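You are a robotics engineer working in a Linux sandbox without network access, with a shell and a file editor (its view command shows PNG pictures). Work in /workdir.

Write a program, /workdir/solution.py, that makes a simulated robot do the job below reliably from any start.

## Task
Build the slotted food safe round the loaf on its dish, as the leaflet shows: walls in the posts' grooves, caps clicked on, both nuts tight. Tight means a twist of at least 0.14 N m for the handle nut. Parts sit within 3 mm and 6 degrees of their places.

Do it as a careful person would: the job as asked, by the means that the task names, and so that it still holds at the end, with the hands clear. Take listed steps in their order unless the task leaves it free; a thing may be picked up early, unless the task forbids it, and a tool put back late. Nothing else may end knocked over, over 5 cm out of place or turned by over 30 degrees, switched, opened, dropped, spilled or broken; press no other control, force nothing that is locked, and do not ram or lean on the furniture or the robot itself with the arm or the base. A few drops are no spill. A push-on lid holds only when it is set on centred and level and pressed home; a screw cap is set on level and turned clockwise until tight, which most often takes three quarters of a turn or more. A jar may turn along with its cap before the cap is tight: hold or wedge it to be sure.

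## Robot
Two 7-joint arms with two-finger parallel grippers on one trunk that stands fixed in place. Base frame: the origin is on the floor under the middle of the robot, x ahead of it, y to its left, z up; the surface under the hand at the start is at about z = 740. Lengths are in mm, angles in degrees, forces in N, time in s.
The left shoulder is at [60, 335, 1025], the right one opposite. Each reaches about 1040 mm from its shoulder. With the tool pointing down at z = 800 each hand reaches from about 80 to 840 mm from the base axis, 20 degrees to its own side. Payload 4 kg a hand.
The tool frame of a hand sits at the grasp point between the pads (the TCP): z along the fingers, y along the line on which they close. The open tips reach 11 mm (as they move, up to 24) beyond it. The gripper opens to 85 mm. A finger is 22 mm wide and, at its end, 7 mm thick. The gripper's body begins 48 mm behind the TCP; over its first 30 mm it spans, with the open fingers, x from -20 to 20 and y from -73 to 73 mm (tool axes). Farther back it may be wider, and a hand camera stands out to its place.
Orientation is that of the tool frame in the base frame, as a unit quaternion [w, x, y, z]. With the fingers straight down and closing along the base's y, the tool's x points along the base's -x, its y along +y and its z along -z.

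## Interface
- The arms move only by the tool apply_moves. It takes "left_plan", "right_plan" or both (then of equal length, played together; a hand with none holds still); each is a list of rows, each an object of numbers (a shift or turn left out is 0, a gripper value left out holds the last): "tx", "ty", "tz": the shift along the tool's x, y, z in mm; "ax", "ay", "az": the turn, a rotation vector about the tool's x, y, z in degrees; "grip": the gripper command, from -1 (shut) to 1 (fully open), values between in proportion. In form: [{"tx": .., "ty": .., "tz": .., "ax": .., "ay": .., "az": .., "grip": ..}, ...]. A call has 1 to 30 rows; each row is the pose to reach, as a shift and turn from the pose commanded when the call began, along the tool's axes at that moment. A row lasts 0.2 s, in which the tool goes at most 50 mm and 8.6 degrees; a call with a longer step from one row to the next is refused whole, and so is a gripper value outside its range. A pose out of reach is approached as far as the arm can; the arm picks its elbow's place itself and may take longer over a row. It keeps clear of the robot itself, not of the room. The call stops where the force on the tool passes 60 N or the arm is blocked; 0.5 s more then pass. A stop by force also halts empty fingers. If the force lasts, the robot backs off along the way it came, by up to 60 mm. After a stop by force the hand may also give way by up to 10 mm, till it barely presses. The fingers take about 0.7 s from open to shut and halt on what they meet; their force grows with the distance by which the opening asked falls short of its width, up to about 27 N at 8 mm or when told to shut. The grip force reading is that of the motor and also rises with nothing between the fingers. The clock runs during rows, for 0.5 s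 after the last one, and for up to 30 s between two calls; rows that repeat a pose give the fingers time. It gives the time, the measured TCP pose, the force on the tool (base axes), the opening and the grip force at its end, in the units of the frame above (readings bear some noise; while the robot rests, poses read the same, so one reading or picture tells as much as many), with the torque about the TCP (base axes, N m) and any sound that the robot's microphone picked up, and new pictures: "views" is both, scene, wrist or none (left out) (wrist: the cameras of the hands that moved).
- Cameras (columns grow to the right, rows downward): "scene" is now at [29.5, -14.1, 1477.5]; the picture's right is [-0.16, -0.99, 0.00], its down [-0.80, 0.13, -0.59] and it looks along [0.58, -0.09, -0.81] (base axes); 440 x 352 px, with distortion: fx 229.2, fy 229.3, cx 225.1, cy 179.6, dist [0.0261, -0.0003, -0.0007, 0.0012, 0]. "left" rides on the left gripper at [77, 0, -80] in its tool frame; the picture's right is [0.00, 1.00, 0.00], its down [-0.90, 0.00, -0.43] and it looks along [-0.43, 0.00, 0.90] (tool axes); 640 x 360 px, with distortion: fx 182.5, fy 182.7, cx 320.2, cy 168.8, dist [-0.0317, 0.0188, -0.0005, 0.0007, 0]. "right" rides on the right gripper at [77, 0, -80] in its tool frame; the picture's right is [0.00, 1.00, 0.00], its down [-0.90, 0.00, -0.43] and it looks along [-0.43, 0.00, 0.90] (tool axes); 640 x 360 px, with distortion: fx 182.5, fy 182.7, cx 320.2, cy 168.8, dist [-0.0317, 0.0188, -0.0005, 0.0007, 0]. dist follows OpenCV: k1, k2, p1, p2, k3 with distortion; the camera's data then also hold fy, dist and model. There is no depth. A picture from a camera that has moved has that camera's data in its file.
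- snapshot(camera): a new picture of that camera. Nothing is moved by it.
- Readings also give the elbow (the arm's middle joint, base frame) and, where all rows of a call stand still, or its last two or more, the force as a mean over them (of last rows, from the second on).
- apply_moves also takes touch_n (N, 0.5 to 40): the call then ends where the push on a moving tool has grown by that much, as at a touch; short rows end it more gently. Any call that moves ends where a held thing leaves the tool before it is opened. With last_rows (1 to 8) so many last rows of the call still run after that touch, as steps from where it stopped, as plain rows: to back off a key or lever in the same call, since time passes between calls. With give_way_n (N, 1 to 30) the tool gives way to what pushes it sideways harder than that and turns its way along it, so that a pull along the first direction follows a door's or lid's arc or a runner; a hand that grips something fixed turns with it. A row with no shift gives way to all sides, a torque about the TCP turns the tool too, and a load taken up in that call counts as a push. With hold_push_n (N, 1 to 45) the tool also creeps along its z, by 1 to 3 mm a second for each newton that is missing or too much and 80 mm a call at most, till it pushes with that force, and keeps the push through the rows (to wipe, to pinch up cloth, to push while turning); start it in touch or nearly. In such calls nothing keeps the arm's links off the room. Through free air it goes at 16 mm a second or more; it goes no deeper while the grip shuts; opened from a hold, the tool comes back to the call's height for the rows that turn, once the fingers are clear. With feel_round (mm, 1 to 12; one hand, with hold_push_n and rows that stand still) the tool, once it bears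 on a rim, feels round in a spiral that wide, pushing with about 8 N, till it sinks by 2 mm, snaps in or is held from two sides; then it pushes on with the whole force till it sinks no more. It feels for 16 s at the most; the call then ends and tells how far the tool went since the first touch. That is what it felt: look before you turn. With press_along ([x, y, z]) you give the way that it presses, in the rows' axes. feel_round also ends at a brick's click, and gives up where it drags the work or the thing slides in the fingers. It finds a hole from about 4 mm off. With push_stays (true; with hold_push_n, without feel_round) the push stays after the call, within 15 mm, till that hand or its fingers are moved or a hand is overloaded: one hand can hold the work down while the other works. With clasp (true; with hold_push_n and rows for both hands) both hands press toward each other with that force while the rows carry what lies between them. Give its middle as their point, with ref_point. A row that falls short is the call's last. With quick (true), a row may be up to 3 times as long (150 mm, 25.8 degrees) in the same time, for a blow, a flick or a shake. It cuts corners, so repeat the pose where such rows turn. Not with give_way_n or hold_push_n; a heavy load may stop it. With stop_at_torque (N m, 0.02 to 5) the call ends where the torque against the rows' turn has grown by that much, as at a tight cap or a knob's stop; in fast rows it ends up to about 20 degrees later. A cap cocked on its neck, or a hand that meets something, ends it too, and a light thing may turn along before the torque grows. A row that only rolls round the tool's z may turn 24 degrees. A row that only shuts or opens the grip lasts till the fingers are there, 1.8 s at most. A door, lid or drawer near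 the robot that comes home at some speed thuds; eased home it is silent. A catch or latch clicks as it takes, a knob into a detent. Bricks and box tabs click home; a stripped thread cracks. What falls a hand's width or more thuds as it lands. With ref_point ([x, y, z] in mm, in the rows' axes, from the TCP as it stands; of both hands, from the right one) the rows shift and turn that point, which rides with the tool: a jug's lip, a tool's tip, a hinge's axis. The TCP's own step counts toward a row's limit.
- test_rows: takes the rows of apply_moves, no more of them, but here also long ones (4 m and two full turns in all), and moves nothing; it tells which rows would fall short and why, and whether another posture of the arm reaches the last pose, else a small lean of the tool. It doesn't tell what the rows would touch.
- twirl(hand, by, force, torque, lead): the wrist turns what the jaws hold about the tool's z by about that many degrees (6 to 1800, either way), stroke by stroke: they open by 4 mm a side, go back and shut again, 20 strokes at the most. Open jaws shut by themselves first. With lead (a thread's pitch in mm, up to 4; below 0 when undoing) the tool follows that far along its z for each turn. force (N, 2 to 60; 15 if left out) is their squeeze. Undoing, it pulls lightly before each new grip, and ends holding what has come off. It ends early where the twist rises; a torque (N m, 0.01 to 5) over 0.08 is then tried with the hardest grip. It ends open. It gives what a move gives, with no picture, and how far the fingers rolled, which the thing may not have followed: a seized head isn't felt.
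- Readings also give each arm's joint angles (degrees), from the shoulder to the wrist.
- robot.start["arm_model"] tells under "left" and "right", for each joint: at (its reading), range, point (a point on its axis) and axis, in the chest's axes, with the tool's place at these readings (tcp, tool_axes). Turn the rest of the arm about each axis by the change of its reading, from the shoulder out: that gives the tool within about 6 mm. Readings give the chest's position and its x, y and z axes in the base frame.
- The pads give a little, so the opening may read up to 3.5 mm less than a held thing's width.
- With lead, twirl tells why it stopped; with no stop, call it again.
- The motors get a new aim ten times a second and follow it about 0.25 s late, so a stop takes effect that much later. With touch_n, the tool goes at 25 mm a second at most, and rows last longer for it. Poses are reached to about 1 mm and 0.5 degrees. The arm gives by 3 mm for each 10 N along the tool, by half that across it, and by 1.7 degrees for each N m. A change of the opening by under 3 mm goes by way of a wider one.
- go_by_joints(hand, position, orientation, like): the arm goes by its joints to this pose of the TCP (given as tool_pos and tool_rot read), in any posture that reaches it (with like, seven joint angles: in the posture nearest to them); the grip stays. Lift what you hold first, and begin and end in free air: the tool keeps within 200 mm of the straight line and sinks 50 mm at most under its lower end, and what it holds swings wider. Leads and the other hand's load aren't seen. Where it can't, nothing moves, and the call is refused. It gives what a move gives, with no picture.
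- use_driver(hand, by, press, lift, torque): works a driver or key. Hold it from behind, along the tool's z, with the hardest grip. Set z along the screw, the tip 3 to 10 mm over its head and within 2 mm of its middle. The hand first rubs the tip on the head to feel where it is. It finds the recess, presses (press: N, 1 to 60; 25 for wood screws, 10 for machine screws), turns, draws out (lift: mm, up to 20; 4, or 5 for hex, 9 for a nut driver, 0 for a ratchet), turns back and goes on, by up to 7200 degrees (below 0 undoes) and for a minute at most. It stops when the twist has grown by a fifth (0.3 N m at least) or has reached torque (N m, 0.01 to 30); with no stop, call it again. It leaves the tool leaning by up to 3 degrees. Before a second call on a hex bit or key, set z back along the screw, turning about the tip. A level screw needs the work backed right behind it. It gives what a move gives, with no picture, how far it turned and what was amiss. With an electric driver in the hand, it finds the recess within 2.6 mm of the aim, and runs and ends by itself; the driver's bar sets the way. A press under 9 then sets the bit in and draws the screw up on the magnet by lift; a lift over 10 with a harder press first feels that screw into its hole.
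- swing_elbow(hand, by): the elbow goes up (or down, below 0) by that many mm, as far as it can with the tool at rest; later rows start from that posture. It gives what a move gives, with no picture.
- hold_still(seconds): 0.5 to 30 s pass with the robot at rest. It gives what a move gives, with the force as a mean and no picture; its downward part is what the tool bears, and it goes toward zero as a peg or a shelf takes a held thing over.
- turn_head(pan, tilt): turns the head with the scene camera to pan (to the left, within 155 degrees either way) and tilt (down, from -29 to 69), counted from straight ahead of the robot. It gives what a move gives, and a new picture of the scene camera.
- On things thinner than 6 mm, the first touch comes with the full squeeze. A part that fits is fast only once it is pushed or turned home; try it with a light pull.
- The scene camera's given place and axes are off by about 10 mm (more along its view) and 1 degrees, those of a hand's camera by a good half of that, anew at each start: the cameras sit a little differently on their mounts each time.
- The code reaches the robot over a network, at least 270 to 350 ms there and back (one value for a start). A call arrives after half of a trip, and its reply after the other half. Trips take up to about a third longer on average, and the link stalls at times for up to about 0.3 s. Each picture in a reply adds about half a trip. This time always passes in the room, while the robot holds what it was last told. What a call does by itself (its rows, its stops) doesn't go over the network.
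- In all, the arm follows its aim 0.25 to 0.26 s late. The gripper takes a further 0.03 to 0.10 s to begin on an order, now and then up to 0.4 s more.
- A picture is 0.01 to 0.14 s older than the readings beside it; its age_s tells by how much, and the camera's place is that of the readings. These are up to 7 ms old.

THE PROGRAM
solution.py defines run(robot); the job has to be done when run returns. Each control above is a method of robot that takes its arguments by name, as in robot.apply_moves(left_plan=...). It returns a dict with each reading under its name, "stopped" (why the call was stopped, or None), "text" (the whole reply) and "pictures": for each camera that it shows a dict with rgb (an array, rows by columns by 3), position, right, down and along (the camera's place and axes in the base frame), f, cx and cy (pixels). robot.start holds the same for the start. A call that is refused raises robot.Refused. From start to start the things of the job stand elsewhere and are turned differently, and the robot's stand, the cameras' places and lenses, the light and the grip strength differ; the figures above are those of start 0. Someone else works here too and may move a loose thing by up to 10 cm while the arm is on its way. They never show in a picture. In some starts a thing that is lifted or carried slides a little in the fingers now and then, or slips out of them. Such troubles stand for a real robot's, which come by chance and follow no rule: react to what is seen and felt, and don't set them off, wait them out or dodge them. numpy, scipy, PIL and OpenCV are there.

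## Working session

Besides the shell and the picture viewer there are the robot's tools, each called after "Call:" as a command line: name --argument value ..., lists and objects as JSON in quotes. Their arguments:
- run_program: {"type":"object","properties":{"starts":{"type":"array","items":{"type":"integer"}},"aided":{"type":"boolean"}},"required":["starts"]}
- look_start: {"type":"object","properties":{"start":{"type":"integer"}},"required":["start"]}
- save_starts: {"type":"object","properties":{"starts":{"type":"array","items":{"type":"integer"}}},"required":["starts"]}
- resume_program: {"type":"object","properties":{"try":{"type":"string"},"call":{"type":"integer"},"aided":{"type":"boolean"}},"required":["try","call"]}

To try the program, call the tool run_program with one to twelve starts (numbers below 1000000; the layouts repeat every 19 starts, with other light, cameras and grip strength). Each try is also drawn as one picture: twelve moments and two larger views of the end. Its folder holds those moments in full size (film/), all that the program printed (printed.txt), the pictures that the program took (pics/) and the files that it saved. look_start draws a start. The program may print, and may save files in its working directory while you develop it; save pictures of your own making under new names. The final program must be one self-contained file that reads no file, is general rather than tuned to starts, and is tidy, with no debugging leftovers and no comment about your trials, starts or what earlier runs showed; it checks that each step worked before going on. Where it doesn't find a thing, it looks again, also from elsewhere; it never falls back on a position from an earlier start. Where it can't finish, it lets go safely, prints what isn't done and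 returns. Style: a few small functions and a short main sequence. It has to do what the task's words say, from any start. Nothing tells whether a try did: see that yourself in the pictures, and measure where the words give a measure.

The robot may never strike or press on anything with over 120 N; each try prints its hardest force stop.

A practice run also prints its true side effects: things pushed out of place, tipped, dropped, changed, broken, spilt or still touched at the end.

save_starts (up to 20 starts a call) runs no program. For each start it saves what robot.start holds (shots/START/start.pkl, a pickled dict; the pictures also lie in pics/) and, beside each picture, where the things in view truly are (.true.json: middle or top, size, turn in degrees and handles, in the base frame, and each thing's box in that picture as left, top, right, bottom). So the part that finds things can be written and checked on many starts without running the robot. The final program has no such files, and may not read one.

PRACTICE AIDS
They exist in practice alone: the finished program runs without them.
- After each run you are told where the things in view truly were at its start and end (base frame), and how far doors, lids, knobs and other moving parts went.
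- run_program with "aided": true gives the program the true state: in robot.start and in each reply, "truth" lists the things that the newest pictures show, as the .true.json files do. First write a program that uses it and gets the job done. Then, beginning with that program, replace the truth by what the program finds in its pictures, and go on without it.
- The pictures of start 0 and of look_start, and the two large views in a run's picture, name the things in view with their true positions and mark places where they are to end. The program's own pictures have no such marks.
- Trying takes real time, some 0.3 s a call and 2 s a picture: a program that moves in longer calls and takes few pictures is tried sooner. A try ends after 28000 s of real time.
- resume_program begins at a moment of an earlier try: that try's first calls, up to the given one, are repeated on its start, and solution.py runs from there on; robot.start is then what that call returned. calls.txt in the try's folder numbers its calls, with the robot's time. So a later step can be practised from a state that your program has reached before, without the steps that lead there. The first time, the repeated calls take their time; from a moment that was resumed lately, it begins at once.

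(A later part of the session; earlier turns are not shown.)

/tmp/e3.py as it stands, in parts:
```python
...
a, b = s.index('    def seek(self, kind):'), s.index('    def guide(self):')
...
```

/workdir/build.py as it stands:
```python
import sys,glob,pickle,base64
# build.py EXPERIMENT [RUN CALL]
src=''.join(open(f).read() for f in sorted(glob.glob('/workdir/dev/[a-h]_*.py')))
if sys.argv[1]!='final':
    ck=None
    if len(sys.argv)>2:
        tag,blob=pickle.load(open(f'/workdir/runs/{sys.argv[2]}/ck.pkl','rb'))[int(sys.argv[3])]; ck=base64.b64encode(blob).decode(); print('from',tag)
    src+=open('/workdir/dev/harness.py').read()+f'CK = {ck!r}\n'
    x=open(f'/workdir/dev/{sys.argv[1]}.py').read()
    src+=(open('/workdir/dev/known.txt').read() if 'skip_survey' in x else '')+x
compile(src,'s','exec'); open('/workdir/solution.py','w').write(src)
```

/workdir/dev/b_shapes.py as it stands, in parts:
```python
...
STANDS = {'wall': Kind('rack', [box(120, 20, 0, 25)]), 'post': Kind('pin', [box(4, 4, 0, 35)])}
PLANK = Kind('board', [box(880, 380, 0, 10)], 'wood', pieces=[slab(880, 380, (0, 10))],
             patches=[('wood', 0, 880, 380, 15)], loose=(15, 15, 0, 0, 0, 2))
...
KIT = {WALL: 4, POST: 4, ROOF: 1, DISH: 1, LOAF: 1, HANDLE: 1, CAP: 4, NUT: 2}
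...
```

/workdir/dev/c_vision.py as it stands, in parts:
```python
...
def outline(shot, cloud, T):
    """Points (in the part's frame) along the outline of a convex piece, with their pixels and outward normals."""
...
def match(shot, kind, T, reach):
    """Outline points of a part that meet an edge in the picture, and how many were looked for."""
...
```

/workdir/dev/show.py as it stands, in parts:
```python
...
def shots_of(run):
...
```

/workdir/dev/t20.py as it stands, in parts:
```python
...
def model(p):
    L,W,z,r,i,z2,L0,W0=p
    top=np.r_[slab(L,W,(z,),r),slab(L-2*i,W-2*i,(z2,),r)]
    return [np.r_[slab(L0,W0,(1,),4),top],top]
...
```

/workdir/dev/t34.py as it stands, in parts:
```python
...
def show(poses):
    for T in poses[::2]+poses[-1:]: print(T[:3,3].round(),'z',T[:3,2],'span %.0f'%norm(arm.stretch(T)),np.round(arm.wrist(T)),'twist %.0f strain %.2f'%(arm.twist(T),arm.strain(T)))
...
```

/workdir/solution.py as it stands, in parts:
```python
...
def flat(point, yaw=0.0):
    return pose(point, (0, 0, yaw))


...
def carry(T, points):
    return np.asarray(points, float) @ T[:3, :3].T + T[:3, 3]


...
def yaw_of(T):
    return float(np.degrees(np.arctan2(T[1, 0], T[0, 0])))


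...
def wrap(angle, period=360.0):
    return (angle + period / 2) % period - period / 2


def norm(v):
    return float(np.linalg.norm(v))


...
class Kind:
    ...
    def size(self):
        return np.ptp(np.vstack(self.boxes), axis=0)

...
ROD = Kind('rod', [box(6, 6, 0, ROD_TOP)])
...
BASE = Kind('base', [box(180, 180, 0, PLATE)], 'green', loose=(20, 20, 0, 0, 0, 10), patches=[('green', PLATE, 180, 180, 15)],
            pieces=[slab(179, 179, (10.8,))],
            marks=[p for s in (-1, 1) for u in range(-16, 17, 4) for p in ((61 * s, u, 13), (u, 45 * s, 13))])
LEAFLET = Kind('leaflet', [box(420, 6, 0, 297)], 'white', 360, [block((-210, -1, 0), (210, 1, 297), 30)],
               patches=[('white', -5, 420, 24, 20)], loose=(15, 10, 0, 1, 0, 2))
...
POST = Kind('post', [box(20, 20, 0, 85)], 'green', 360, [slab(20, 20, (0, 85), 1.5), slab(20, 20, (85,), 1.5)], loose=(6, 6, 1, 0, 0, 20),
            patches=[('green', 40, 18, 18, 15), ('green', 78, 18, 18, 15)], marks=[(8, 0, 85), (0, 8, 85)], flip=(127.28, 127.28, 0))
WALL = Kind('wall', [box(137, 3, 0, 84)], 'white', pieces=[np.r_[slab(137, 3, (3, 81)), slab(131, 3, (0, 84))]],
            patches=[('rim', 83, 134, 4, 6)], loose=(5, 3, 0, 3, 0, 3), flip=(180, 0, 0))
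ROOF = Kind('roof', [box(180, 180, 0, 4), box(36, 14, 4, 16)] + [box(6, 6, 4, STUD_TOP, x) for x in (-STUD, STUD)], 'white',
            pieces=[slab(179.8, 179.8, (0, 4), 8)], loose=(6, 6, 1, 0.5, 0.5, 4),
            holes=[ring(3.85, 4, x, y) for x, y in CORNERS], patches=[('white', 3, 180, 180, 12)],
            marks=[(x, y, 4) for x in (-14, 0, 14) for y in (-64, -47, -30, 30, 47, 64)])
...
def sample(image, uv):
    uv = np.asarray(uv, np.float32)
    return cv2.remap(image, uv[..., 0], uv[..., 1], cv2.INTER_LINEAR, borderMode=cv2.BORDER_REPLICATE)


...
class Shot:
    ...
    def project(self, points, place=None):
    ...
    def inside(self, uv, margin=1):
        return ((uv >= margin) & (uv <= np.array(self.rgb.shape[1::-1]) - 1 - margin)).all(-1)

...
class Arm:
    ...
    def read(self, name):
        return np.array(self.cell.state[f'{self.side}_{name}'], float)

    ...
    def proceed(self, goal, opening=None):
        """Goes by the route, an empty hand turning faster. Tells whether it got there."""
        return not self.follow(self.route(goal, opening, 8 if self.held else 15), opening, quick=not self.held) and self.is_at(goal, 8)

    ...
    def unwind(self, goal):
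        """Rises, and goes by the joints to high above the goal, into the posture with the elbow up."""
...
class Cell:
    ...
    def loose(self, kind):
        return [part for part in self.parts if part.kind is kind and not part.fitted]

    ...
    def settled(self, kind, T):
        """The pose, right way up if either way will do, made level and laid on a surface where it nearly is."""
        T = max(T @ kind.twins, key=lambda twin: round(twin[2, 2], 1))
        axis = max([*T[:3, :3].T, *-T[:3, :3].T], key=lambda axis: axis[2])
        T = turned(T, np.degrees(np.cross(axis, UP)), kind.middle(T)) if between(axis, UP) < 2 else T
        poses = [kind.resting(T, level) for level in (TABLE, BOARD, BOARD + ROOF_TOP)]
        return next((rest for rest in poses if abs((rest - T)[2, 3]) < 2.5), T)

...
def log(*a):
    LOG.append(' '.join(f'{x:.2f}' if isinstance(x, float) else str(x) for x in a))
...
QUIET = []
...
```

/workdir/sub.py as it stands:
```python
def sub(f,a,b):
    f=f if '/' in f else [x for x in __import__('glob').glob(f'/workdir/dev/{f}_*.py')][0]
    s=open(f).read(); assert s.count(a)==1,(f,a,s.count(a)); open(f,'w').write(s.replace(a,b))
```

```bash
cd /workdir && for s in 140 146 149 143; do echo "=== $s"; grep -n -B9 -A14 '^!!' runs/041_start$s/log.txt | cut -c1-230 | sed -e 's/  */ /g' | head -75; done
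```

```text
=== 140
235-#139 t342 apply l 4 [396.3 -71.2 895.1] F [ 0.5 -0.2 -0.2] M [ 0. 0.01 -0.04] op 16.00 0.00 e [-0.2 0.5 0.6] 0.2 JOINTS [-101. -54. -119. 72. -37. 82. 67.] model [ 6. 72. 146.] short False
236-#140 look left
237- fit base share 0.83 897 shift [-0.1 -0.1 0. ] turn [0. 0. 0.1] at [471.5 -69.4 750. ] yaw 90.74
238- fit wall share 1.00 110 shift [0.3 0. 0.6] turn [ 0. 0. -0.2] at [396.8 -70.4 762.6] yaw 90.59
239-== CK 140 wall wall 837 cpu 31
240-SIGHT wall right 0.38 [268.7 270.4 750. ]
241-#141 t349 apply l 23 [ 329.5 599.5 1030.3] F [ 0.1 -0.4 -1.1] M [-0.01 0. -0.04] op 16.00 0.00 e [-0.4 -0.2 0.3] 0.2 JOINTS [-175. -26. -103. 96. -26. 79. 156.] model [ 0. 72. 56.] short False
242-#142 t355 apply r 30 [ 277.3 208.4 1030.9] F [ 0. -0.4 -1. ] M [0. 0.04 0.03] op 15.80 0.00 e [0. 0. 0.] 0.0 JOINTS [70. 39. 4. 52. -2. 88. 28.] model [ 0. 89. 206.] short True
243-#143 t357 apply r 11 [ 277.7 208.9 1031.2] F [0. 0.2 0.7] M [-0.01 -0.03 -0.01] op 15.80 0.10 e [0. 0. 0.] 0.0 JOINTS [69. 39. 4. 52. -2. 89. 28.] model [ 0. 89. 207.] short True
244:!! TROUBLE in sight the right hand did not get through: None
245-LET_GO
246-#144 t360 apply r 5 [ 277.6 209.3 1043.2] F [-0.1 -0.1 1.1] M [0.01 0.02 0. ] op 21.90 0.10 e [0. 0. 0.] 0.0 JOINTS [ 52. 45. -45. 49. 30. 95. 11.] model [ 0. 91. 206.] short True
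247-#145 t364 apply r 14 [471.9 -68.8 978.3] F [ 0.2 -0.5 -0.6] M [ 0. -0.02 -0.02] op 84.60 0.00 e [ 0.2 0.8 -1.6] 0.2
248-#146 look right
249-#147 t368 apply r 10 [472.4 -68.5 978.7] F [ 0.1 -0.8 -0.7] M [0. 0.02 0.03] op 84.60 0.00 e [ 0.7 1.2 -1.1] 0.2
250-#148 look right
251-#149 t373 apply r 16 [471.5 -68.7 979. ] F [0. 0.2 0.4] M [ 0. -0.02 -0.03] op 84.60 0.00 e [-0.3 1. -0.8] 0.4
252-#150 look right
253- fit base share 0.83 1675 shift [-0.2 -0.1 0. ] turn [ 0. 0. -0.] at [471.3 -69.5 750. ] yaw 90.73
254-SIGHT wall right 0.13 [268.7 270.4 750. ]
255-#151 t379 apply r 16 [270.5 270.7 879.3] F [-0.1 -0.3 0. ] M [ 0. -0.02 -0.02] op 15.90 0.00 e [-0.7 0.6 0.2] 0.2
256-#152 look right
257- fit wall share 1.00 107 shift [-1.9 -0.3 0.1] turn [-0. 1. -0.1] at [266.8 270.1 750.1] yaw 89.93
258-TAKE wall right 0.14 grip 0.00 [266.8 270.1 750.1] tilt 2.48 lean 2.48 -> [-75. 0. 12. 0. 0. 90.] lean 0.00
=== 146
31-#30 look left
32-#31 t84 apply l 10 [ 300.2 -241.9 825.1] F [ 0.2 -0.9 -0.5] M [-0.01 0.03 -0.02] op 16.30 0.10 e [ 1. -0.6 -0.9] 0.2
33-#32 look left
34- fit dish share 0.25 427 shift [ 5.5 -7.5 -2. ] turn [-0.5 0.3 0.9] at [ 340.8 -265.2 749.2] yaw 65.48
35- fit dish share 0.38 222 shift [11.2 -9.6 -1.5] turn [-1. 2. 0.] at [ 346.6 -267.3 749.7] yaw 64.64
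36-#33 t89 apply l 16 [ 299.2 -241.5 826.8] F [ 0.5 0.1 -0.5] M [-0.02 -0.04 -0.01] op 16.30 0.00 e [-0. -0.1 0.8] 0.1
37-#34 look left
38- fit dish share 0.29 633 shift [ 7.3 -8.2 -1.4] turn [-0.3 0.5 0.5] at [ 342.7 -265.8 749.8] yaw 65.09
39- fit dish share 0.45 359 shift [ 13.8 -11.2 -2.7] turn [-1.4 1.5 0.4] at [ 349.2 -268.8 748.5] yaw 65.03
40:!! TROUBLE in sight the dish is not where it was seen
41-LET_GO
42-#35 t92 apply l 5 [ 299.8 -241.1 875.3] F [-0.1 0.3 -0.4] M [-0.05 -0.01 0.01] op 22.70 0.10 e [ 0.6 0.3 -0.7] 0.1
43-#36 t99 apply l 30 [ 330.4 599. 1029.2] F [-0.5 0. 0.2] M [-0.01 -0.01 0.02] op 22.70 0.10 e [ 0.4 -0.6 -0.7] 0.2
44-#37 t100 apply l 1 [ 330.3 598.9 1029.3] F [ 0.2 -0.9 0. ] M [ 0. -0.04 0. ] op 22.70 0.10 e [ 0.3 -0.7 -0.6] 0.2
45-#38 t105 apply r 20 [522.3 -69. 980.2] F [0.3 0.1 0.3] M [ 0. -0.01 0. ] op 85.10 0.10 e [-0.1 0.1 0.3] 0.3
46-#39 look right
47-#40 t108 apply r 10 [522.3 -69.4 979.9] F [ 0. -0.1 0.3] M [0.01 0.01 0.01] op 85.10 0.10 e [-0.1 -0.4 -0. ] 0.1
48-#41 look right
49-#42 t113 apply r 16 [522.4 -69.1 980. ] F [ 1. -0.2 0.4] M [0.02 0. 0. ] op 85.10 0.10 e [ 0.1 -0.1 0.1] 0.2
50-#43 look right
51- fit base share 0.94 610 shift [-0.1 -0.3 0. ] turn [ 0. 0. -0.1] at [522.1 -69.3 750. ] yaw 89.97
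52-#44 t117 apply r 12 [ 335. -257.4 920.1] F [-0.2 -0.4 -1.3] M [-0.01 0.03 -0.02] op 85.10 0.00 e [-0.6 0.2 0.2] 0.3
53-#45 look right
54-#46 t120 apply r 10 [ 335.2 -257.6 919.6] F [-0.1 -0.6 -0.4] M [-0.03 0.01 -0.01] op 85.10 0.00 e [-0.4 0. -0.3] 0.2
=== 149
525-#305 t716 apply r 11 [ 640.1 -190.5 880.5] F [-0.6 -0.5 -0.1] M [ 0.02 -0.01 0.01] op 30.10 0.20 e [ 3. -3.2 -2.1] 0.2
526-#306 look right
527-#307 t720 apply r 11 [ 636.8 -188.1 820.9] F [-0.3 -0.3 0.5] M [0.01 0.02 0. ] op 30.10 0.10 e [-0.3 -0.9 -1.6] 0.5
528-#308 look right
529- tumbled cap share 1.00 57 mid [ 636.4 -183.8 758.1] was [ 635.8 -183.4 758. ] tilt 0.00 yaw 0.00
530-TAKE cap right 1.73 grip 0.00 [ 636.4 -183.8 750. ] tilt 0.00 lean 0.00 -> [ 75. 75. 101. 0. 0. -0.] lean 0.00
531-#309 t724 apply r 5 [ 636.8 -186.1 820.8] F [-0.5 0.3 0.3] M [-0.02 0.02 0.03] op 30.10 0.10 e [ 0.7 -2.1 -2. ] 0.3
532-#310 t725 go_by r [ 635.6 -183.7 823.1] F [-0.1 0.2 0.4] M [ 0.01 -0.02 -0.02] op 30.10 0.10 
533-#311 t728 apply r 10 {'touch_n': 6} [ 637.7 -184.6 781.9] F [ 0.3 -0.2 -0.9] M [0.04 0. 0.03] op 30.10 0.00 stopped in row 10 (right hand): TOUCH e [ 1.6 -0.6 0. ] 0.4
534:!! TROUBLE in take the fingers met something
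535-LET_GO
536-#312 t730 apply r 5 [ 636.5 -184.8 833.4] F [-0.5 -0.2 0. ] M [0.03 0. 0.01] op 36.10 0.10 e [ 0.4 -0.8 1.5] 0.4
537-#313 t734 apply r 13 [519.4 -68.2 979.4] F [ 0.2 0.4 -0.2] M [ 0.02 -0.01 -0.01] op 84.80 0.00 e [ 2.1 -1.2 -0.2] 0.4
538-#314 look right
539-#315 t738 apply r 10 [519. -67.4 980.9] F [-0.9 -0.3 0. ] M [-0.03 0.03 0.01] op 84.80 0.10 e [ 1.8 -0.4 1.2] 0.2
540-#316 look right
541-#317 t741 apply r 10 [519.7 -66.9 980.7] F [-0.5 -0.2 -0.4] M [-0.03 -0.02 0. ] op 84.80 0.00 e [2.4 0.1 0.9] 0.2
542-#318 look right
543- fit roof share 0.99 827 shift [ 1.4 0.2 -0. ] turn [ 0. 0. -0.2] at [518.9 -66.7 847. ] yaw 90.21
544-SIGHT cap right 1.89 [ 636.4 -183.8 750. ]
545-#319 t746 apply r 13 [ 636.6 -183.2 869.2] F [ 1. -0.8 0. ] M [ 0.02 0.01 -0.02] op 30.40 0.00 e [0.4 0.7 1.1] 0.4
546-#320 look right
547-#321 t750 apply r 11 [ 638.8 -188.2 822. ] F [ 0. 0.2 -0.1] M [ 0.01 0. -0.02] op 30.40 0.10 e [ 2.6 -4.3 -1.1] 0.3
548-#322 look right
=== 143
415-SIGHT cap left 1.26 [711.8 296.4 740. ]
416-#242 t571 apply l 14 [712.8 295.7 814.8] F [-0.3 1. 0. ] M [-0.02 -0.01 -0.02] op 29.80 0.10 e [ 0.8 -0.3 1.6] 0.3
417-#243 look left
418-#244 t574 apply l 10 [712. 295.4 813.6] F [ 0.4 -0.1 -0.2] M [-0.01 -0.01 0.02] op 29.80 0.20 e [-0. -0.5 0.4] 0.2
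419-#245 look left
420- tumbled cap share 1.00 72 mid [712.8 296.7 748. ] was [711.8 296.4 748. ] tilt 0.00 yaw 0.00
421-TAKE cap left 1.27 grip 0.00 [712.8 296.7 740. ] tilt 0.00 lean 0.00 -> [-75. -75. 101. -0. -0. -90.] lean 0.00
422-#246 t579 apply l 11 {'touch_n': 6} [712.4 295.5 768.1] F [0.2 0.7 0.9] M [ 0.03 0. -0.02] op 29.80 0.00 e [-0.6 -0.7 -0. ] 0.2
423-#247 t580 apply l 1 [712.4 295.5 768.3] F [-1. -0.4 0. ] M [ 0.04 -0.05 0.02] op 0.20 22.90 e [-0.6 -0.7 0.2] 0.2
424:!! TROUBLE in take the fingers missed the cap
425-LET_GO
426-#248 t582 apply l 5 [713.4 295.3 818.5] F [-0.5 0.1 0.5] M [ 0. 0.01 -0.01] op 20.00 0.00 e [ 0.4 -0.9 0.4] 0.1
427-#249 t587 apply l 22 [ 329.4 599.9 1032.1] F [ 0.4 -0.2 0.4] M [ 0.02 0. -0.04] op 20.00 0.10 e [-0.8 0.4 2.2] 0.2
428-#250 t593 apply r 20 [522.4 -68.5 979.5] F [0.7 0.2 0. ] M [ 0. -0.01 -0.01] op 85.20 0.00 e [ 2.2 -0.5 -0.2] 0.4
429-#251 look right
430-#252 t596 apply r 10 [522.9 -69.5 981.9] F [ 0.2 -0.3 0.7] M [0.01 0.02 0.01] op 85.20 0.10 e [ 2.7 -1.4 2.2] 0.3
431-#253 look right
432-#254 t601 apply r 16 [522.7 -69.2 981.3] F [0.8 0. 0.3] M [-0.01 -0.01 0.01] op 85.20 0.10 e [ 2.6 -1.1 1.5] 0.2
433-#255 look right
434- fit roof share 0.98 937 shift [ 1. -0.4 0. ] turn [ 0. 0. -0.] at [520.8 -68.4 847. ] yaw 91.97
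435-SIGHT cap left 1.58 [712.8 296.7 740. ]
436-#256 t607 apply r 20 [ 332.6 -599.3 1032.1] F [-0.4 0. -0.8] M [-0.02 0.01 -0.01] op 85.20 0.00 e [2.2 0.7 2.3] 0.4
437-#257 t613 apply l 22 [716.1 297.2 810.3] F [0.4 0.3 0. ] M [-0.03 -0.04 -0.03] op 29.80 0.10 e [ 3.1 1. -2.8] 0.1
438-#258 look left
439-#259 t616 apply l 10 [714. 297.3 812.1] F [ 1. 0.2 -0.2] M [-0.02 0.03 0.05] op 29.80 0.00 e [ 1. 1.1 -1. ] 0.2
440-#260 look left
441- tumbled cap share 0.00 73 mid [712.8 296.7 748. ] was [712.8 296.7 748. ] tilt 0.00 yaw 0.00
442:!! TROUBLE in sight the cap is not where it was seen
443-LET_GO
444-#261 t620 apply l 5 [713.1 296.1 862.1] F [-0.5 0.3 -0.3] M [-0.02 -0.02 -0.03] op 36.00 0.00 e [ 0.1 -0.1 -1. ] 0.2
445-#262 t624 apply l 21 [ 329.7 599.2 1029.3] F [ 0.2 -0.3 0.1] M [0.01 0.02 0.01] op 36.00 0.20 e [-0.5 -0.3 -0.6] 0.2
446-#263 t629 apply r 20 [524.4 -70.8 981.2] F [ 0.4 -0.2 0.2] M [ 0.03 0.03 -0.01] op 85.20 0.20 e [ 3.3 -2.3 1.4] 0.4
447-#264 look right
448-#265 t633 apply r 10 [524. -70.3 982.1] F [-0.4 1.1 0.5] M [ 0.02 0. -0.02] op 85.20 0.10 e [ 2.8 -1.9 2.3] 0.5
449-#266 look right
450-#267 t638 apply r 16 [523.8 -69.7 981.8] F [ 0.7 0.6 -0.6] M [-0.03 0.01 0.02] op 85.20 0.00 e [ 2.6 -1.2 2. ] 0.5
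451-#268 look right
452- fit roof share 0.99 931 shift [-0. -0.1 0. ] turn [ 0. 0. -0.] at [520.7 -68.6 847. ] yaw 91.95
453-#269 t643 apply r 20 [ 332.5 -597.2 1030.3] F [ 0.2 1. -0.1] M [0.02 0. 0.02] op 85.20 0.00 e [2.1 2.9 0.5] 0.3
454-#270 t648 apply l 20 [711.9 296. 918.3] F [-0.1 0.2 0. ] M [-0.04 0.05 0. ] op 84.80 0.00 e [-1. -0.2 -1.6] 0.2
455-#271 look left
456-#272 t652 apply l 10 [713.8 296.1 920.7] F [ 1. -0.7 -0.4] M [ 0.01 0.03 -0.04] op 84.80 0.20 e [ 0.8 -0. 0.9] 0.1
--
569-#342 look left
570-#343 t810 apply l 10 [534.4 348.3 852.8] F [-0.2 0. -0.8] M [-0.01 -0.02 0. ] op 24.90 0.00 e [-1.5 0.2 -0.5] 0.2
571-#344 look left
572- fit handle share 0.82 437 shift [ 0.6 0.3 -0.8] turn [ 0.1 -0. -0.2] at [536.9 349.1 749.4] yaw 124.31
573-TAKE handle left 0.06 grip 0.00 [536.7 349. 750. ] tilt 0.00 lean 0.00 -> [ -0. -0. 101. 0. 0. 180.] lean 0.00
574-#345 t814 apply l 12 {'touch_n': 6} [536.2 348.7 808.1] F [-0.7 -0.4 -0.2] M [ 0. 0.01 -0.03] op 24.90 0.00 e [-0.5 0.2 -0. ] 0.1
575-#346 t815 apply l 1 [536.4 348.7 808.4] F [ 0.1 -0.4 0.7] M [-0.02 0. 0.05] op 11.30 28.10 e [-0.3 0.2 0.3] 0.2
576-#347 t816 apply l 3 [536.2 349.9 812.4] F [-0.1 0.4 -0.7] M [ 0. -0.02 -0.01] op 11.30 27.90 e [-0.5 1.4 -0.7] 0.3
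577-#348 t818 apply l 3 [535.1 349.7 847. ] F [ 0.6 0.2 -0.5] M [-0.05 0.04 0. ] op 0.00 22.80 e [-1.6 1.2 -1.1] 0.3
578:!! TROUBLE in take the handle slipped out of the fingers
579-LET_GO
580-#349 t820 apply l 5 [534.9 348.6 897.7] F [0.5 0.3 0. ] M [-0.05 -0.03 0.01] op 19.80 0.10 e [-1.8 0.1 -0.4] 0.3
581-#350 t824 apply l 15 [ 326. 599.7 1027.2] F [-0.2 0.2 -0.9] M [ 0.01 -0.01 0.02] op 19.80 0.00 e [-4. 0.1 -2.6] 0.2
582-#351 t829 apply r 20 [522.2 -69.1 979.8] F [-0.1 -0.3 0.7] M [0.01 0.01 0.03] op 84.80 0.00 e [0.2 0.2 0. ] 0.2
583-#352 look right
584-#353 t833 apply r 10 [522.3 -69.2 979.6] F [-0.4 0. 0.7] M [-0.02 0. -0.03] op 84.80 0.10 e [ 0.3 0. -0.2] 0.3
585-#354 look right
586-#355 t838 apply r 16 [521.8 -69.1 979.5] F [-0.5 -0.8 -0.2] M [0. 0. 0.] op 84.80 0.00 e [-0.2 0.2 -0.3] 0.3
587-#356 look right
588- fit roof share 0.99 787 shift [-0.6 0.3 0. ] turn [0. 0. 0.1] at [521. -68.9 847. ] yaw 92.25
589-#357 t843 apply r 20 [ 330.2 -599.8 1030.2] F [-0.5 1. -0.3] M [ 0.01 -0.05 -0.02] op 84.80 0.00 e [-0.2 0.2 0.3] 0.2
590-#358 t847 apply l 15 [535.9 351.7 919.3] F [ 0.6 -0.3 -0.8] M [-0.01 -0.01 0.01] op 85.30 0.00 e [ 0.8 2. -0.5] 0.2
591-#359 look left
592-#360 t851 apply l 10 [533.8 351. 919.2] F [-0.4 -0.9 -0.3] M [0.04 0.01 0.01] op 85.30 0.00 e [-1.3 1.3 -0.6] 0.4
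```

```bash
cd /workdir && for f in runs/03[2-9]*/log.txt runs/04*/log.txt; do echo -n "$f "; python3 - $f <<'EOF'
import sys,re,numpy as np
rows=[]
for l in open(sys.argv[1]):
    m=re.match(r'#(\d+) t\d+ \S+ ([lr]) .*JOINTS \[(.*?)\] model.*short (\w+)',l)
    if m: rows.append((int(m[1]),m[2],np.array(m[3].split(),float),m[4]))
for side in 'lr':
    r=[x for x in rows if x[1]==side]
    if r:
        J=np.array([x[2] for x in r]); print(side,len(r),f'#{r[0][0]}-{r[-1][0]}','J1',J[:,0].min(),J[:,0].max(),'J2',J[:,1].min(),J[:,1].max(),'J3',J[:,2].min(),J[:,2].max(),'short',sum(x[3]=="True" for x in r),end=' | ')
print()
EOF
done; sed -n 54,75p runs/041_start146/log.txt | cut -c1-200 | sed -e 's/  */ /g' | grep -v apply; grep -n JOINTS runs/041_start140/log.txt | head -12 | cut -c1-250 | sed -e 's/  */ /g'
```

```text
runs/032_start135/log.txt l 29 #197-336 J1 -105.0 -55.0 J2 -64.0 31.0 J3 -150.0 -77.0 short 0 | r 35 #136-323 J1 80.0 175.0 J2 -60.0 36.0 J3 76.0 176.0 short 0 | 
runs/033_start154/log.txt l 1 #554-554 J1 10.0 10.0 J2 24.0 24.0 J3 79.0 79.0 short 0 | r 23 #264-628 J1 -94.0 -10.0 J2 50.0 69.0 J3 -105.0 -75.0 short 0 | 
runs/034_start137/log.txt l 2 #310-311 J1 -95.0 -94.0 J2 44.0 49.0 J3 -101.0 -99.0 short 0 | r 29 #386-427 J1 -92.0 11.0 J2 54.0 68.0 J3 -107.0 -78.0 short 0 | 
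runs/035_start138/log.txt l 1 #370-370 J1 10.0 10.0 J2 22.0 22.0 J3 78.0 78.0 short 0 | r 22 #99-403 J1 -94.0 81.0 J2 32.0 67.0 J3 -106.0 76.0 short 0 | 
runs/036_start150/log.txt r 23 #343-389 J1 -93.0 13.0 J2 54.0 68.0 J3 -108.0 -75.0 short 0 | 
runs/037_start139/log.txt l 7 #402-412 J1 -96.0 -48.0 J2 46.0 96.0 J3 -99.0 -80.0 short 0 | r 14 #440-474 J1 -94.0 8.0 J2 52.0 68.0 J3 -106.0 -75.0 short 0 | 
runs/037_start151/log.txt r 27 #79-223 J1 -113.0 172.0 J2 -57.0 65.0 J3 -129.0 140.0 short 0 | 
runs/038_start136/log.txt l 3 #1-47 J1 -96.0 -30.0 J2 24.0 38.0 J3 -76.0 -76.0 short 0 | r 34 #124-384 J1 -96.0 5.0 J2 41.0 72.0 J3 -108.0 -75.0 short 0 | 
runs/038_start170/log.txt l 13 #337-350 J1 11.0 77.0 J2 22.0 64.0 J3 78.0 82.0 short 0 | r 25 #51-386 J1 -93.0 -22.0 J2 36.0 71.0 J3 -107.0 -76.0 short 0 | 
runs/039_start136/log.txt 
runs/040_start133/log.txt l 2 #322-323 J1 31.0 31.0 J2 54.0 55.0 J3 -17.0 -16.0 short 2 | r 19 #391-425 J1 -94.0 -3.0 J2 50.0 68.0 J3 -103.0 -75.0 short 0 | 
runs/040_start134/log.txt l 5 #201-336 J1 -96.0 12.0 J2 44.0 76.0 J3 -106.0 0.0 short 1 | r 23 #159-423 J1 -96.0 5.0 J2 30.0 69.0 J3 -106.0 -76.0 short 0 | 
runs/040_start142/log.txt l 11 #324-426 J1 10.0 76.0 J2 22.0 58.0 J3 75.0 98.0 short 0 | 
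runs/040_start144/log.txt l 10 #379-389 J1 12.0 69.0 J2 27.0 64.0 J3 78.0 84.0 short 0 | r 12 #403-415 J1 -93.0 -12.0 J2 53.0 67.0 J3 -106.0 -75.0 short 0 | 
runs/041_start140/log.txt l 56 #114-318 J1 -175.0 -90.0 J2 -75.0 -26.0 J3 -151.0 -80.0 short 0 | r 29 #142-383 J1 -92.0 70.0 J2 39.0 69.0 J3 -107.0 4.0 short 3 | 
runs/041_start141/log.txt l 15 #45-306 J1 -97.0 19.0 J2 39.0 71.0 J3 -105.0 -75.0 short 0 | 
runs/041_start143/log.txt l 10 #322-436 J1 -97.0 69.0 J2 22.0 63.0 J3 -81.0 80.0 short 0 | r 15 #128-461 J1 -95.0 -13.0 J2 43.0 67.0 J3 -108.0 -78.0 short 0 | 
runs/041_start145/log.txt l 2 #345-346 J1 -95.0 -92.0 J2 46.0 50.0 J3 -102.0 -101.0 short 0 | r 23 #170-418 J1 -97.0 -1.0 J2 37.0 72.0 J3 -107.0 -75.0 short 0 | 
runs/041_start146/log.txt l 2 #390-391 J1 -97.0 -95.0 J2 31.0 34.0 J3 -85.0 -83.0 short 0 | r 36 #71-446 J1 -95.0 62.0 J2 -11.0 69.0 J3 -106.0 85.0 short 0 | 
runs/041_start147/log.txt r 24 #50-408 J1 -92.0 34.0 J2 22.0 68.0 J3 -107.0 91.0 short 0 | 
runs/041_start148/log.txt l 1 #336-336 J1 -95.0 -95.0 J2 35.0 35.0 J3 -81.0 -81.0 short 1 | r 21 #354-388 J1 -93.0 5.0 J2 53.0 69.0 J3 -106.0 -76.0 short 0 | 
runs/041_start149/log.txt l 2 #212-272 J1 -93.0 -18.0 J2 54.0 78.0 J3 -107.0 -78.0 short 0 | r 2 #270-271 J1 -97.0 -96.0 J2 37.0 38.0 J3 -89.0 -88.0 short 0 | 
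#47 look right
#49 look right
DISCOVER dish 3 cpu 5 [ 360.2 -274.2 758. ] tilt 0.00 yaw 65.28
SIGHT dish left 0.79 [ 360.2 -274.2 750. ]
#53 look left
#55 look left
 fit dish share 0.91 446 shift [-0.1 0.3 0.2] turn [-0.2 -0.2 0. ] at [ 360.2 -273.9 750.2] yaw 65.28
TAKE dish left 0.48 grip 0.00 [ 360.1 -273.9 750. ] tilt 0.00 lean 0.00 -> [ 0. 0. 12. 0. 0. -0.] lean 0.00
#61 t161 go_by l [482.4 -68.4 907. ] F [ 0.2 1. -0.9] M [ 0.02 0.07 -0.01] op 3.80 25.70 
#62 look left
 fit dish share 0.69 197 shift [-0. -1.4 -0.2] turn [ 0.3 -0. 0. ] at [522.3 -70.3 876.8] yaw 89.82
191:#114 t284 apply l 27 [ 290.9 -143.9 874.4] F [0.1 0.4 0. ] M [0.02 0. 0. ] op 32.70 0.00 e [ 3.8 -0.3 0.4] 0.2 JOINTS [ -90. -48. -127. 83. -40. 69. 58.] model [ 0. 58. 155.] short False
196:#116 t288 apply l 11 {'touch_n': 6} [ 289.8 -143.7 829.5] F [ 0.1 -0.1 0.9] M [-0.02 0. -0.04] op 32.70 0.10 e [ 2.8 -0.2 0.6] 0.5 JOINTS [ -91. -52. -129. 86. -43. 64. 60.] model [ 0. 52. 155.] short False
197:#117 t290 apply l 1 [ 288.4 -144.5 829.7] F [-2.4 -0.4 0.3] M [-0.07 0.1 -0.04] op 19.90 41.90 e [ 1.4 -1. 0.8] 0.6 JOINTS [ -91. -52. -129. 86. -43. 64. 60.] model [ 1. 52. 155.] short False
198:#118 t291 apply l 3 [ 288.7 -143.9 833.8] F [-2.8 -0.2 -1.7] M [0.01 0.17 0. ] op 19.90 41.80 e [ 1.7 -0.4 -0.1] 0.6 JOINTS [ -91. -51. -129. 85. -43. 65. 60.] model [ 1. 52. 155.] short False
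199:#119 t293 apply l 3 [ 291. -143.1 869.7] F [-0.7 0.6 -0.5] M [0. 0.01 0. ] op 19.90 42.40 e [4. 0.4 0.8] 0.4 JOINTS [ -90. -49. -126. 83. -41. 68. 58.] model [ 0. 57. 155.] short False
200:#120 t295 apply l 10 [ 399.5 -144.3 957. ] F [ 0.1 0.6 -0.7] M [ 0.01 0. -0.01] op 19.90 41.70 e [2.8 1.4 0.3] 0.3 JOINTS [-106. -49. -127. 61. -38. 86. 60.] model [ 0. 77. 145.] short False
206:#123 t299 apply l 4 {'touch_n': 3} [ 398. -146.5 946.9] F [-0.7 0.6 -0.3] M [ 0.02 -0.01 0.01] op 19.90 41.50 e [ 0.2 0.1 -0.6] 0.4 JOINTS [-105. -50. -127. 62. -38. 84. 60.] model [ 0. 76. 145.] short False
208:#124 t306 apply l 30 {'touch_n': 6} [ 397.7 -146.2 841.6] F [0.8 1.1 0.6] M [ 0.01 -0.03 0. ] op 19.90 41.60 stopped in row 30 (left hand): TOUCH e [-0.1 0.4 0. ] 0.2 JOINTS [-104. -56. -128. 71. -44. 72. 65.] model [ 0. 60. 145.] 
210:#125 t308 apply l 4 [ 397.7 -146.3 886.8] F [0.1 0.7 0.1] M [-0.02 0. 0.01] op 32.90 0.00 e [-0.1 0.3 0.2] 0.2 JOINTS [-104. -54. -126. 68. -42. 77. 63.] model [ 0. 66. 145.] short False
216:#127 t313 apply l 14 [405.7 268. 878.8] F [0.1 0.1 0.2] M [0.01 0.02 0.02] op 15.90 0.00 e [-0.1 0. -0.2] 0.2 JOINTS [-130. -30. -120. 117. -34. 52. 120.] model [ 0. 42. 100.] short False
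220:#129 t315 apply l 5 [407.9 268.1 878.7] F [-0.8 -0.2 -0.1] M [ 0.02 0. -0.01] op 15.90 0.10 e [-0.4 -0.2 -0.3] 0.1 JOINTS [-123. -36. -116. 112. -28. 55. 109.] model [ 11. 50. 116.] short False
221:#130 t318 apply l 11 {'touch_n': 6} [406.6 268.2 833.6] F [0.4 0.4 1. ] M [ 0.02 -0.01 0. ] op 15.90 0.00 e [ 0.4 -0.1 -0.4] 0.3 JOINTS [-126. -41. -121. 116. -33. 49. 112.] model [ 13. 41. 118.] short False
```

```bash
cd /workdir && cp -r dev dev_old5 && PYTHONPATH=/workdir python3 - <<'EOF'
from sub import sub
sub('c','''def best_views(shots''','''def grooved(shots, T):
    """Of the four quarter turns of a standing post, the one at which its grooves stand out from the top face on both sides of them."""
    spots = [[(7.5, aside, POST.size[2]), (aside, 7.5, POST.size[2])] for aside in (0, -5, 5)]

    def contrast(shot, turn):
        groove, *flanks = sample(np.log(shot.rgb + 20), shot.project(carry(turn, spots)))
        return np.linalg.norm(groove - np.clip(groove, np.minimum(*flanks), np.maximum(*flanks)), axis=-1).sum()
    return max((T @ flat((0, 0, 0), yaw) for yaw in (0, 90, 180, 270)), key=lambda turn: sum(contrast(shot, turn) for shot in shots))


def best_views(shots''')
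sub('h','''    first = 1 if kind in (POST, WALL) and not part.fallen else 2
''','''    first = 1 if kind is WALL and not part.fallen else 2
''')
sub('h','''    part.at = cell.settled(kind, found.at)
    return shots
''','''    part.at = cell.settled(kind, found.at)
    if kind is POST and not part.fallen:
        part.at = grooved(shots, part.at)
    return shots
''')
sub('e','''        if not self.parked:
            self.proceed(self.home) or self.unwind(self.home)
''','''        """Goes out of the other arm's way, also with the elbow, which swings inward once the shoulder has flipped."""
        if not self.parked and (not self.proceed(self.home) or self.read('joint angles')[1] < 0):
            self.unwind(self.home)
''')
EOF
python3 build.py final && cp solution.py lib.py && cat > dev/t53.py <<'EOF'
exec(open('/workdir/dev/show.py').read().split("if __name__")[0])
QUIET.append(1); ims=[]
def darks(shots,kind,T):
    turns, dark = [T @ flat((0, 0, 0), yaw) for yaw in (0, 90, 180, 270)], np.zeros(4)
    for shot in shots:
        pits = cv2.morphologyEx(np.log(shot.rgb[..., 1] + 20), cv2.MORPH_BLACKHAT, np.ones((9, 9)))
        uv = np.array([shot.project(carry(turn, kind.marks)) for turn in turns])
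        if shot.inside(uv).all():
            dark += sample(pits, uv).mean(1)
    return dark
for f in sorted(glob.glob('/workdir/runs/03[3-9]*/log.txt')+glob.glob('/workdir/runs/04*/log.txt')):
    run=f.split('/')[-2]; txt=open(f).read()
    if 'SIGHT post' not in txt: continue
    S=shots_of(run); ns=sorted(S); survey=[S[n] for n in ns[:12]]; cell=S[ns[12]].cell
    for s in survey: s.camera=cell.arms[s.arm.side=='left'].camera
    roof=cell.loose(ROOF)[0]
    out=['base',darks(survey,BASE,cell.base)[:2].round(2),'roof',darks(best_views(survey,ROOF,roof.at,[p for p in cell.parts if p.kind in (BASE,ROD,WALL,POST,LEAFLET)]),ROOF,roof.at)[:2].round(2)]
    looks=[]; mode=None; bad=0
    for l in txt.split('\n'):
        if l.startswith('SIGHT'): looks=[]; mode=l.split()[1]
        if l.startswith('TAKE'): mode=None
        m=re.match(r'#(\d+) look',l)
        if m: looks.append(int(m[1]))
        m=re.match(r'\s+fit (roof|post) share (\S+) \d+ .* at \[(.*)\] yaw (\S+)',l)
        if m and mode==m[1]:
            T=flat(np.array(m[3].split(),float),float(m[4])); shots=[S[n] for n in looks]
            if mode=='roof': out+=['close',darks(shots,ROOF,T)[:2].round(2)]
            else: out+=[f'{wrap(yaw_of(grooved(shots,T))-yaw_of(T)):.0f}']
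            mode=None
    print(run,*out)
EOF
OMP_NUM_THREADS=1 python3 dev/t53.py
```

```text
Traceback (most recent call last):
  File "/workdir/dev/t53.py", line 11, in <module>
    for f in sorted(glob.glob('/workdir/runs/03[3-9]*/log.txt')+glob.glob('/workdir/runs/04*/log.txt')):
                    ^^^^
NameError: name 'glob' is not defined. Did you forget to import 'glob'?
```

```bash
cd /workdir && ls; ls __pycache__ 2>/dev/null; grep -l "def draw\b\|def draw(\|def tile(" -r . --include=*.py --include=*.pyc 2>/dev/null | head; grep -h -o -E "\b(draw|tile|load[a-z_]*)\([^)]*\)" dev/t4*.py dev/t5*.py dev/fake.py endpic.py | sort | uniq -c | sort -rn | head -20; head -c 1500 dev/fake.py; echo; cat endpic.py; grep -rl "lib.py" /tmp/bash_jobs.*/*/ 2>/dev/null | head
```

```text
brief.sh
build.py
cam.py
data
dev
dev_old1
dev_old2
dev_old3
dev_old4
dev_old5
endpic.py
ev.sh
lib.py
mont.py
pics
runs
short.sh
shots
solution.py
start0
sub.py
tq.sh
up.py
v
      4 draw(S[1],[(K,T)
      2 tile(ims[-48:],12,size=(120,120)
      2 draw(s,[(kind,b.at)
      1 tile(ims[:3],1)
      1 tile(ims,7,size=(180,180)
      1 tile(ims,3,size=(500,480)
      1 tile(ims,3,size=(350,350)
      1 tile(ims,3)
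      1 tile(ims,2,size=(800,330)
      1 tile([draw(s,[(CAP,b.at)
      1 load(open(glob.glob('/workdir/shots/*/start.pkl')
      1 load(open('/workdir/data/caps.pk','rb')
      1 load(R+'r_'+n,mr)
      1 load(R+'l_'+n,ml)
      1 load(R+'l_'+i,cl)
      1 draw(s,[],8)
      1 draw(s,[(kind,tr)
      1 draw(s,[(POST,s.tool@s.arm.in_hand)
      1 draw(s,[(POST,T)
      1 draw(S[n],[],3)
exec(open('/workdir/dev/t12.py').read().split("if __name__")[0])
n=int(sys.argv[1]); FAIL=float(sys.argv[2]) if sys.argv[2:] else 0
c0=make(n); tumble(c0,n); rng=np.random.default_rng(int(sys.argv[3]) if sys.argv[3:] else 0)
def fit(shots,kind,T,*a,**k): return Fit(T.copy(),0 if rng.random()<FAIL/3 else 90,100)
def fit_tumbled(shots,kind,T):
    t=tilt_of(T)
    return Fit(kind.resting(flat(T[:3,3]),BOARD) if 1<t<25 else T,90,100)
def detect(shots,kind,count,chart,known): return [Fit(flat((400+rng.random()*50,-250+rng.random()*50,BOARD)),90,100)]
def detect_fallen(shots,kind,chart,known): return [Fit(kind.resting(kind.centred(flat((400+rng.random()*50,-50+rng.random()*50,BOARD))@pose(turn=LYING[kind][1][0])),BOARD),95,100)] if kind in LYING and rng.random()<.6 else []
exec(open('/workdir/dev/harness.py').read()); CK=None; LIMIT[:]=99,9999
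WANT=[]; _grasp=grasp
def grasp(move,goal):
    WANT[:]=[move.grip.width]; ps=c0.parts; c0.parts=[]
    try: _grasp(move,goal)
    finally: c0.parts=ps; WANT.clear()
class Fake:
    class Refused(Exception): pass
    def __init__(s):
        s.start=c0.robot.start; s.st={k:v for k,v in s.start.items() if k!='truth'}; s.st['text']=''; s.st['stopped']=None; s.k=0; s.t=0
    def T(s,h):
        T=pose(s.st[h+'_tool_pos']); T[:3,:3]=Rotation.from_quat(np.roll(s.st[h+'_tool_rot'],-1)).as_matrix(); return T
    def set(s,h,T): s.st={**s.st,h+'_tool_pos':T[:3,3].tolist(),h+'_tool_rot':np.roll(Rotation.from_matrix(T[:3,:3]).as_quat(),1).tolist(),'ti
import cv2,numpy as np,glob,sys
ims=[]
for r in sys.argv[1:]:
    fs=sorted(glob.glob(f'/workdir/runs/{r}/pics/*_[lr]*.png')); a=np.ascontiguousarray(cv2.imread(fs[-1])[::-1,::-1][60:,120:520])
    b=cv2.imread(sorted(glob.glob(f'/workdir/runs/{r}/film/*'))[-1]); b=cv2.imread(f'/workdir/runs/{r}/film.png')[400:600,995:1245]
    im=np.hstack([a,cv2.resize(b,(375,300),interpolation=cv2.INTER_CUBIC)]); cv2.putText(im,r[4:],(5,22),0,.7,(0,255,255),2); ims.append(im)
if len(ims)%2: ims.append(ims[0]*0)
cv2.imwrite('/workdir/v/a.png',np.vstack([np.hstack(ims[i:i+2]) for i in range(0,len(ims),2)]))
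/tmp/bash_jobs.1000/b26d4323d90a/stdout
```

```bash
cd /workdir && grep -n "lib.py" /tmp/bash_jobs.1000/b26d4323d90a/stdout | cut -c1-200; head -c 2500 dev/t12.py; echo; echo ---; python3 - <<'EOF'
import ast,builtins,glob
src=open('/workdir/solution.py').read()+open('/workdir/dev/harness.py').read()
def names(src):
    t=ast.parse(src); d=set(); u=set()
    for n in ast.walk(t):
        if isinstance(n,(ast.FunctionDef,ast.ClassDef)): d.add(n.name)
        if isinstance(n,ast.arg): d.add(n.arg)
        if isinstance(n,ast.alias): d.add((n.asname or n.name).split('.')[0])
        if isinstance(n,ast.Name): (u if isinstance(n.ctx,ast.Load) else d).add(n.id)
    return d,u
D,_=names(src+open('/workdir/dev/show.py').read()+open('/workdir/dev/t12.py').read())
for f in ['show','t12','fake','t49','t48','t46','t50']:
    d,u=names(open(f'/workdir/dev/{f}.py').read()); print(f,u-d-D-set(dir(builtins)))
EOF
```

```text
exec(open('/workdir/lib.py').read())
import sys,time
class R: pass
TUMB={2:[(CAP,(730.4,279.7,748),(0,0,-1)),(NUT,(310.1,-156.2,746),UP)],3:[(NUT,(258.5,217.5,746),UP)],4:[(NUT,(211.5,175,750.7),(-.54,-.04,.84))],5:[(NUT,(260,-77.3,750.3),(1,.05,0))],
 6:[(CAP,(477.5,402.4,748),(0,0,-1)),(NUT,(610,385,750.2),(.04,1,0))],18:[(NUT,(214.4,-88.4,751.1),(-.62,0,.78))],9:[(NUT,(209.5,-104.2,746),UP)]}
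def make(n):
    r=R(); r.start=pickle.load(open(f'/workdir/shots/{n}/start.pkl','rb')); cell=Cell(r)
    d=[Part(K[a],b) for a,b in pickle.load(open(f'/workdir/data/det{n}.pk','rb'))]
    cell.board=d.pop(); cell.base=d[0].at; d[0].fitted=True
    cell.parts=d+[Part(ROD, cell.base @ flat((x, y, 0)), True) for x, y in CORNERS]
    cell.parts += [Part(STANDS[part.kind.name], flat(part.at[:3, 3], yaw_of(part.at))) for part in cell.parts if part.kind.name in STANDS]
    for p in cell.parts:
        if p.kind in KIT: p.at=cell.guess(p.kind,p.at)
    return cell
def tumble(cell,n):
    for k,mid,ax in TUMB.get(n,[]):
        p=min(cell.loose(k),key=lambda p:gap(p.at,flat(mid))); ax=np.array(ax,float)
        p.at=cell.settled(k,flat(mid,np.degrees(np.arctan2(ax[1],ax[0])))@pose(turn=(0,between(ax,UP),0))@pose(-UP*k.size[2]/2))
if __name__=='__main__':
  for n in map(int,sys.argv[1:]) if sys.argv[1:] else ALL[:-1]:
    cell=make(n); tumble(cell,n); t=time.time(); print(n,end=': ')
    for kind in PLACES:
        print(kind.name,end=' '); k=0
        while vacant(cell,kind):
            m=Planner(cell).next_move(kind,vacant(cell,kind)); m=Planner(cell).way(m.part,m.place); k+=1
            print(f'{m.arm.side[0]}{m.cost:.1f}'+('*' if m.grip.cost else '')+(f'[>{tilt_of(m.goal):.0f} lean {180-tilt_of(m.start@m.grip.tool):.0f},{180-tilt_of(m.goal@m.grip.tool):.0f}]' if not m.final else '') if m.arm else 'INF',end=' ')
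            if m.arm and not m.final and k<8:
                g=m.goal; m.part.at=flat((*g[:2,3],BOARD),yaw_of(g)) if tilt_of(g)<30 else kind.resting(turned(g,g[:3,1]*(90-tilt_of(g))*np.sign(np.cross(UP,g[:3,2])@g[:3,1]),g[:3,3]),BOARD); continue
            m.part.at=m.goal if m.arm and k<8 else cell.base@vacant(cell,kind)[0]; m.part.fitted=True
    print(round(time.time()-t),flush=True)

---
show {'tile', 'draw'}
t12 {'ALL', 'K'}
fake set()
t49 set()
t48 {'glob', 'tile', 'draw'}
t46 {'glob'}
t50 {'glob', 'tile', 'draw'}grep: /tmp/bash_jobs.1000/b26d4323d90a/stdout: No such file or directory
```

```bash
cd /workdir && ls data | tr '\n' ' '; cat > lib.py <<'EOF'
import glob, pickle, sys, os
exec(''.join(open(f).read() for f in sorted(glob.glob('/workdir/dev/[a-h]_*.py'))))
K = {k.name: k for k in [BASE, LEAFLET, PLANK, ROD, *STANDS.values(), *KIT]}
ALL = sorted(int(f.split('det')[-1][:-3]) for f in glob.glob('/workdir/data/det*.pk'))
def draw(shot, items, k=3):
    """picture turned by 180 degrees, enlarged, with outlines"""
    im = cv2.resize(shot.rgb.clip(0, 255).astype(np.uint8), None, fx=k, fy=k, interpolation=cv2.INTER_CUBIC)
    for kind, T in items:
        for cloud in [*kind.pieces, *kind.holes]:
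            for u in outline(shot, cloud, T)[1]:
                cv2.circle(im, tuple(((u + 0.5) * k).astype(int).tolist()), 1, (255, 0, 0), -1)
    return np.ascontiguousarray(im[::-1, ::-1])
def tile(ims, cols, size=None, out='/workdir/v/a.png'):
    size = size or ims[0].shape[1::-1]
    ims = [cv2.resize(im, size) for im in ims]
    ims += [ims[0] * 0] * (-len(ims) % cols)
    cv2.imwrite(out, np.vstack([np.hstack(ims[i:i + cols]) for i in range(0, len(ims), cols)])[..., ::-1])
EOF
cp lib.py dev_old5/lib_copy.py; OMP_NUM_THREADS=1 python3 dev/t53.py; OMP_NUM_THREADS=1 python3 dev/fake.py 8 | tail -3
```

```text
0.pkl 1.pkl 10.pkl 11.pkl 12.pkl 14.pkl 15.pkl 16.pkl 17.pkl 18.pkl 2.pkl 3.pkl 32.pkl 4.pkl 42.pkl 5.pkl 6.pkl 7.pkl 8.pkl 9.pkl cal.pk caps.pk det0.pk det1.pk det10.pk det11.pk det12.pk det14.pk det15.pk det16.pk det17.pk det18.pk det2.pk det3.pk det32.pk det4.pk det42.pk det5.pk det6.pk det7.pk det8.pk det9.pk 033_start154 base [1.39 0.04] roof [0.84 0.16] 0 0 0 0 close [1.24 0.08] close [1.11 0.09]
034_start137 base [1.82 0.04] roof [1.45 0.2 ] 0 0 0 0 close [1.79 0.13]
035_start138 base [2.09 0.04] roof [1.42 0.17] 0 0 0 0 close [1.69 0.13]
036_start150 base [1.67 0.04] roof [1.48 0.22] 0 0 0 0 close [1.51 0.13]
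037_start139 base [1.5  0.05] roof [0.75 0.15] 0 0 0 0 close [1.11 0.12]
038_start136 base [2.09 0.05] roof [2.15 0.19] 0 0 0 0 close [1.94 0.14]
038_start170 base [1.93 0.05] roof [1.24 0.17] 0 0 0 0 close [1.48 0.13]
040_start133 base [1.71 0.04] roof [1.89 0.21] 0 0 0 0 close [2.   0.14]
040_start134 base [2.07 0.04] roof [1.97 0.26] 0 0 0 0 close [1.95 0.15]
040_start142 base [1.82 0.04] roof [1.38 0.22] 0 0 0 0 close [1.5  0.14]
040_start144 base [1.82 0.04] roof [1.03 0.21] 0 0 0 0 close [1.79 0.14]
041_start140 base [2.06 0.1 ] roof [1.47 0.18] 0 0 0 0 close [1.52 0.14]
041_start141 base [1.79 0.05] roof [2.02 0.21] -90 0 0 0
041_start143 base [2.07 0.07] roof [3.12 0.28] 0 0 0 0 close [2.35 0.13]
041_start145 base [2.35 0.05] roof [1.93 0.24] 0 0 0 0 close [2.1  0.11]
041_start146 base [1.9  0.05] roof [1.56 0.2 ] 0 0 0 0 close [1.94 0.19]
041_start147 base [1.93 0.04] roof [1.42 0.16] 0 0 0 0 close [1.83 0.11]
041_start148 base [1.92 0.05] roof [1.48 0.27] 0 0 0 0 close [1.86 0.12]
041_start149 base [1.84 0.04] roof [1.26 0.21] 0 0 0 0 close [1.68 0.13]
t 778.7000000000004 calls 336 pics 80 cpu 23.375695571
```

```bash
cd /workdir && PYTHONPATH=/workdir python3 - <<'EOF'
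from sub import sub
sub('h','''            todo.pop(0)
    except''','''            todo.pop(0)
        print('The safe is built, and both nuts are tight.')
    except''')
EOF
(for n in 0 3 4 5 18; do OMP_NUM_THREADS=1 python3 dev/fake.py $n | tail -2; done > /tmp/f1.txt 2>&1 &  for n in 1 7 9 17 ; do OMP_NUM_THREADS=1 python3 dev/fake.py $n | tail -2; done > /tmp/f2.txt 2>&1; wait); cat /tmp/f1.txt /tmp/f2.txt; python3 build.py x5
```

```text
The safe is built, and both nuts are tight.
t 811.0500000000005 calls 351 pics 80 cpu 25.224710051
The safe is built, and both nuts are tight.
t 809.0000000000001 calls 350 pics 80 cpu 25.857941828
The safe is built, and both nuts are tight.
t 776.0500000000005 calls 339 pics 80 cpu 26.968487449
The safe is built, and both nuts are tight.
t 812.4500000000007 calls 359 pics 84 cpu 34.613028793
The safe is built, and both nuts are tight.
t 795.8500000000005 calls 339 pics 80 cpu 26.039313104
The safe is built, and both nuts are tight.
t 820.4000000000003 calls 350 pics 80 cpu 24.732743019
The safe is built, and both nuts are tight.
t 794.6000000000001 calls 338 pics 80 cpu 23.332443469
The safe is built, and both nuts are tight.
t 804.5000000000006 calls 340 pics 80 cpu 26.024418832
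The safe is built, and both nuts are tight.
t 802.6500000000003 calls 339 pics 80 cpu 30.631847431
```

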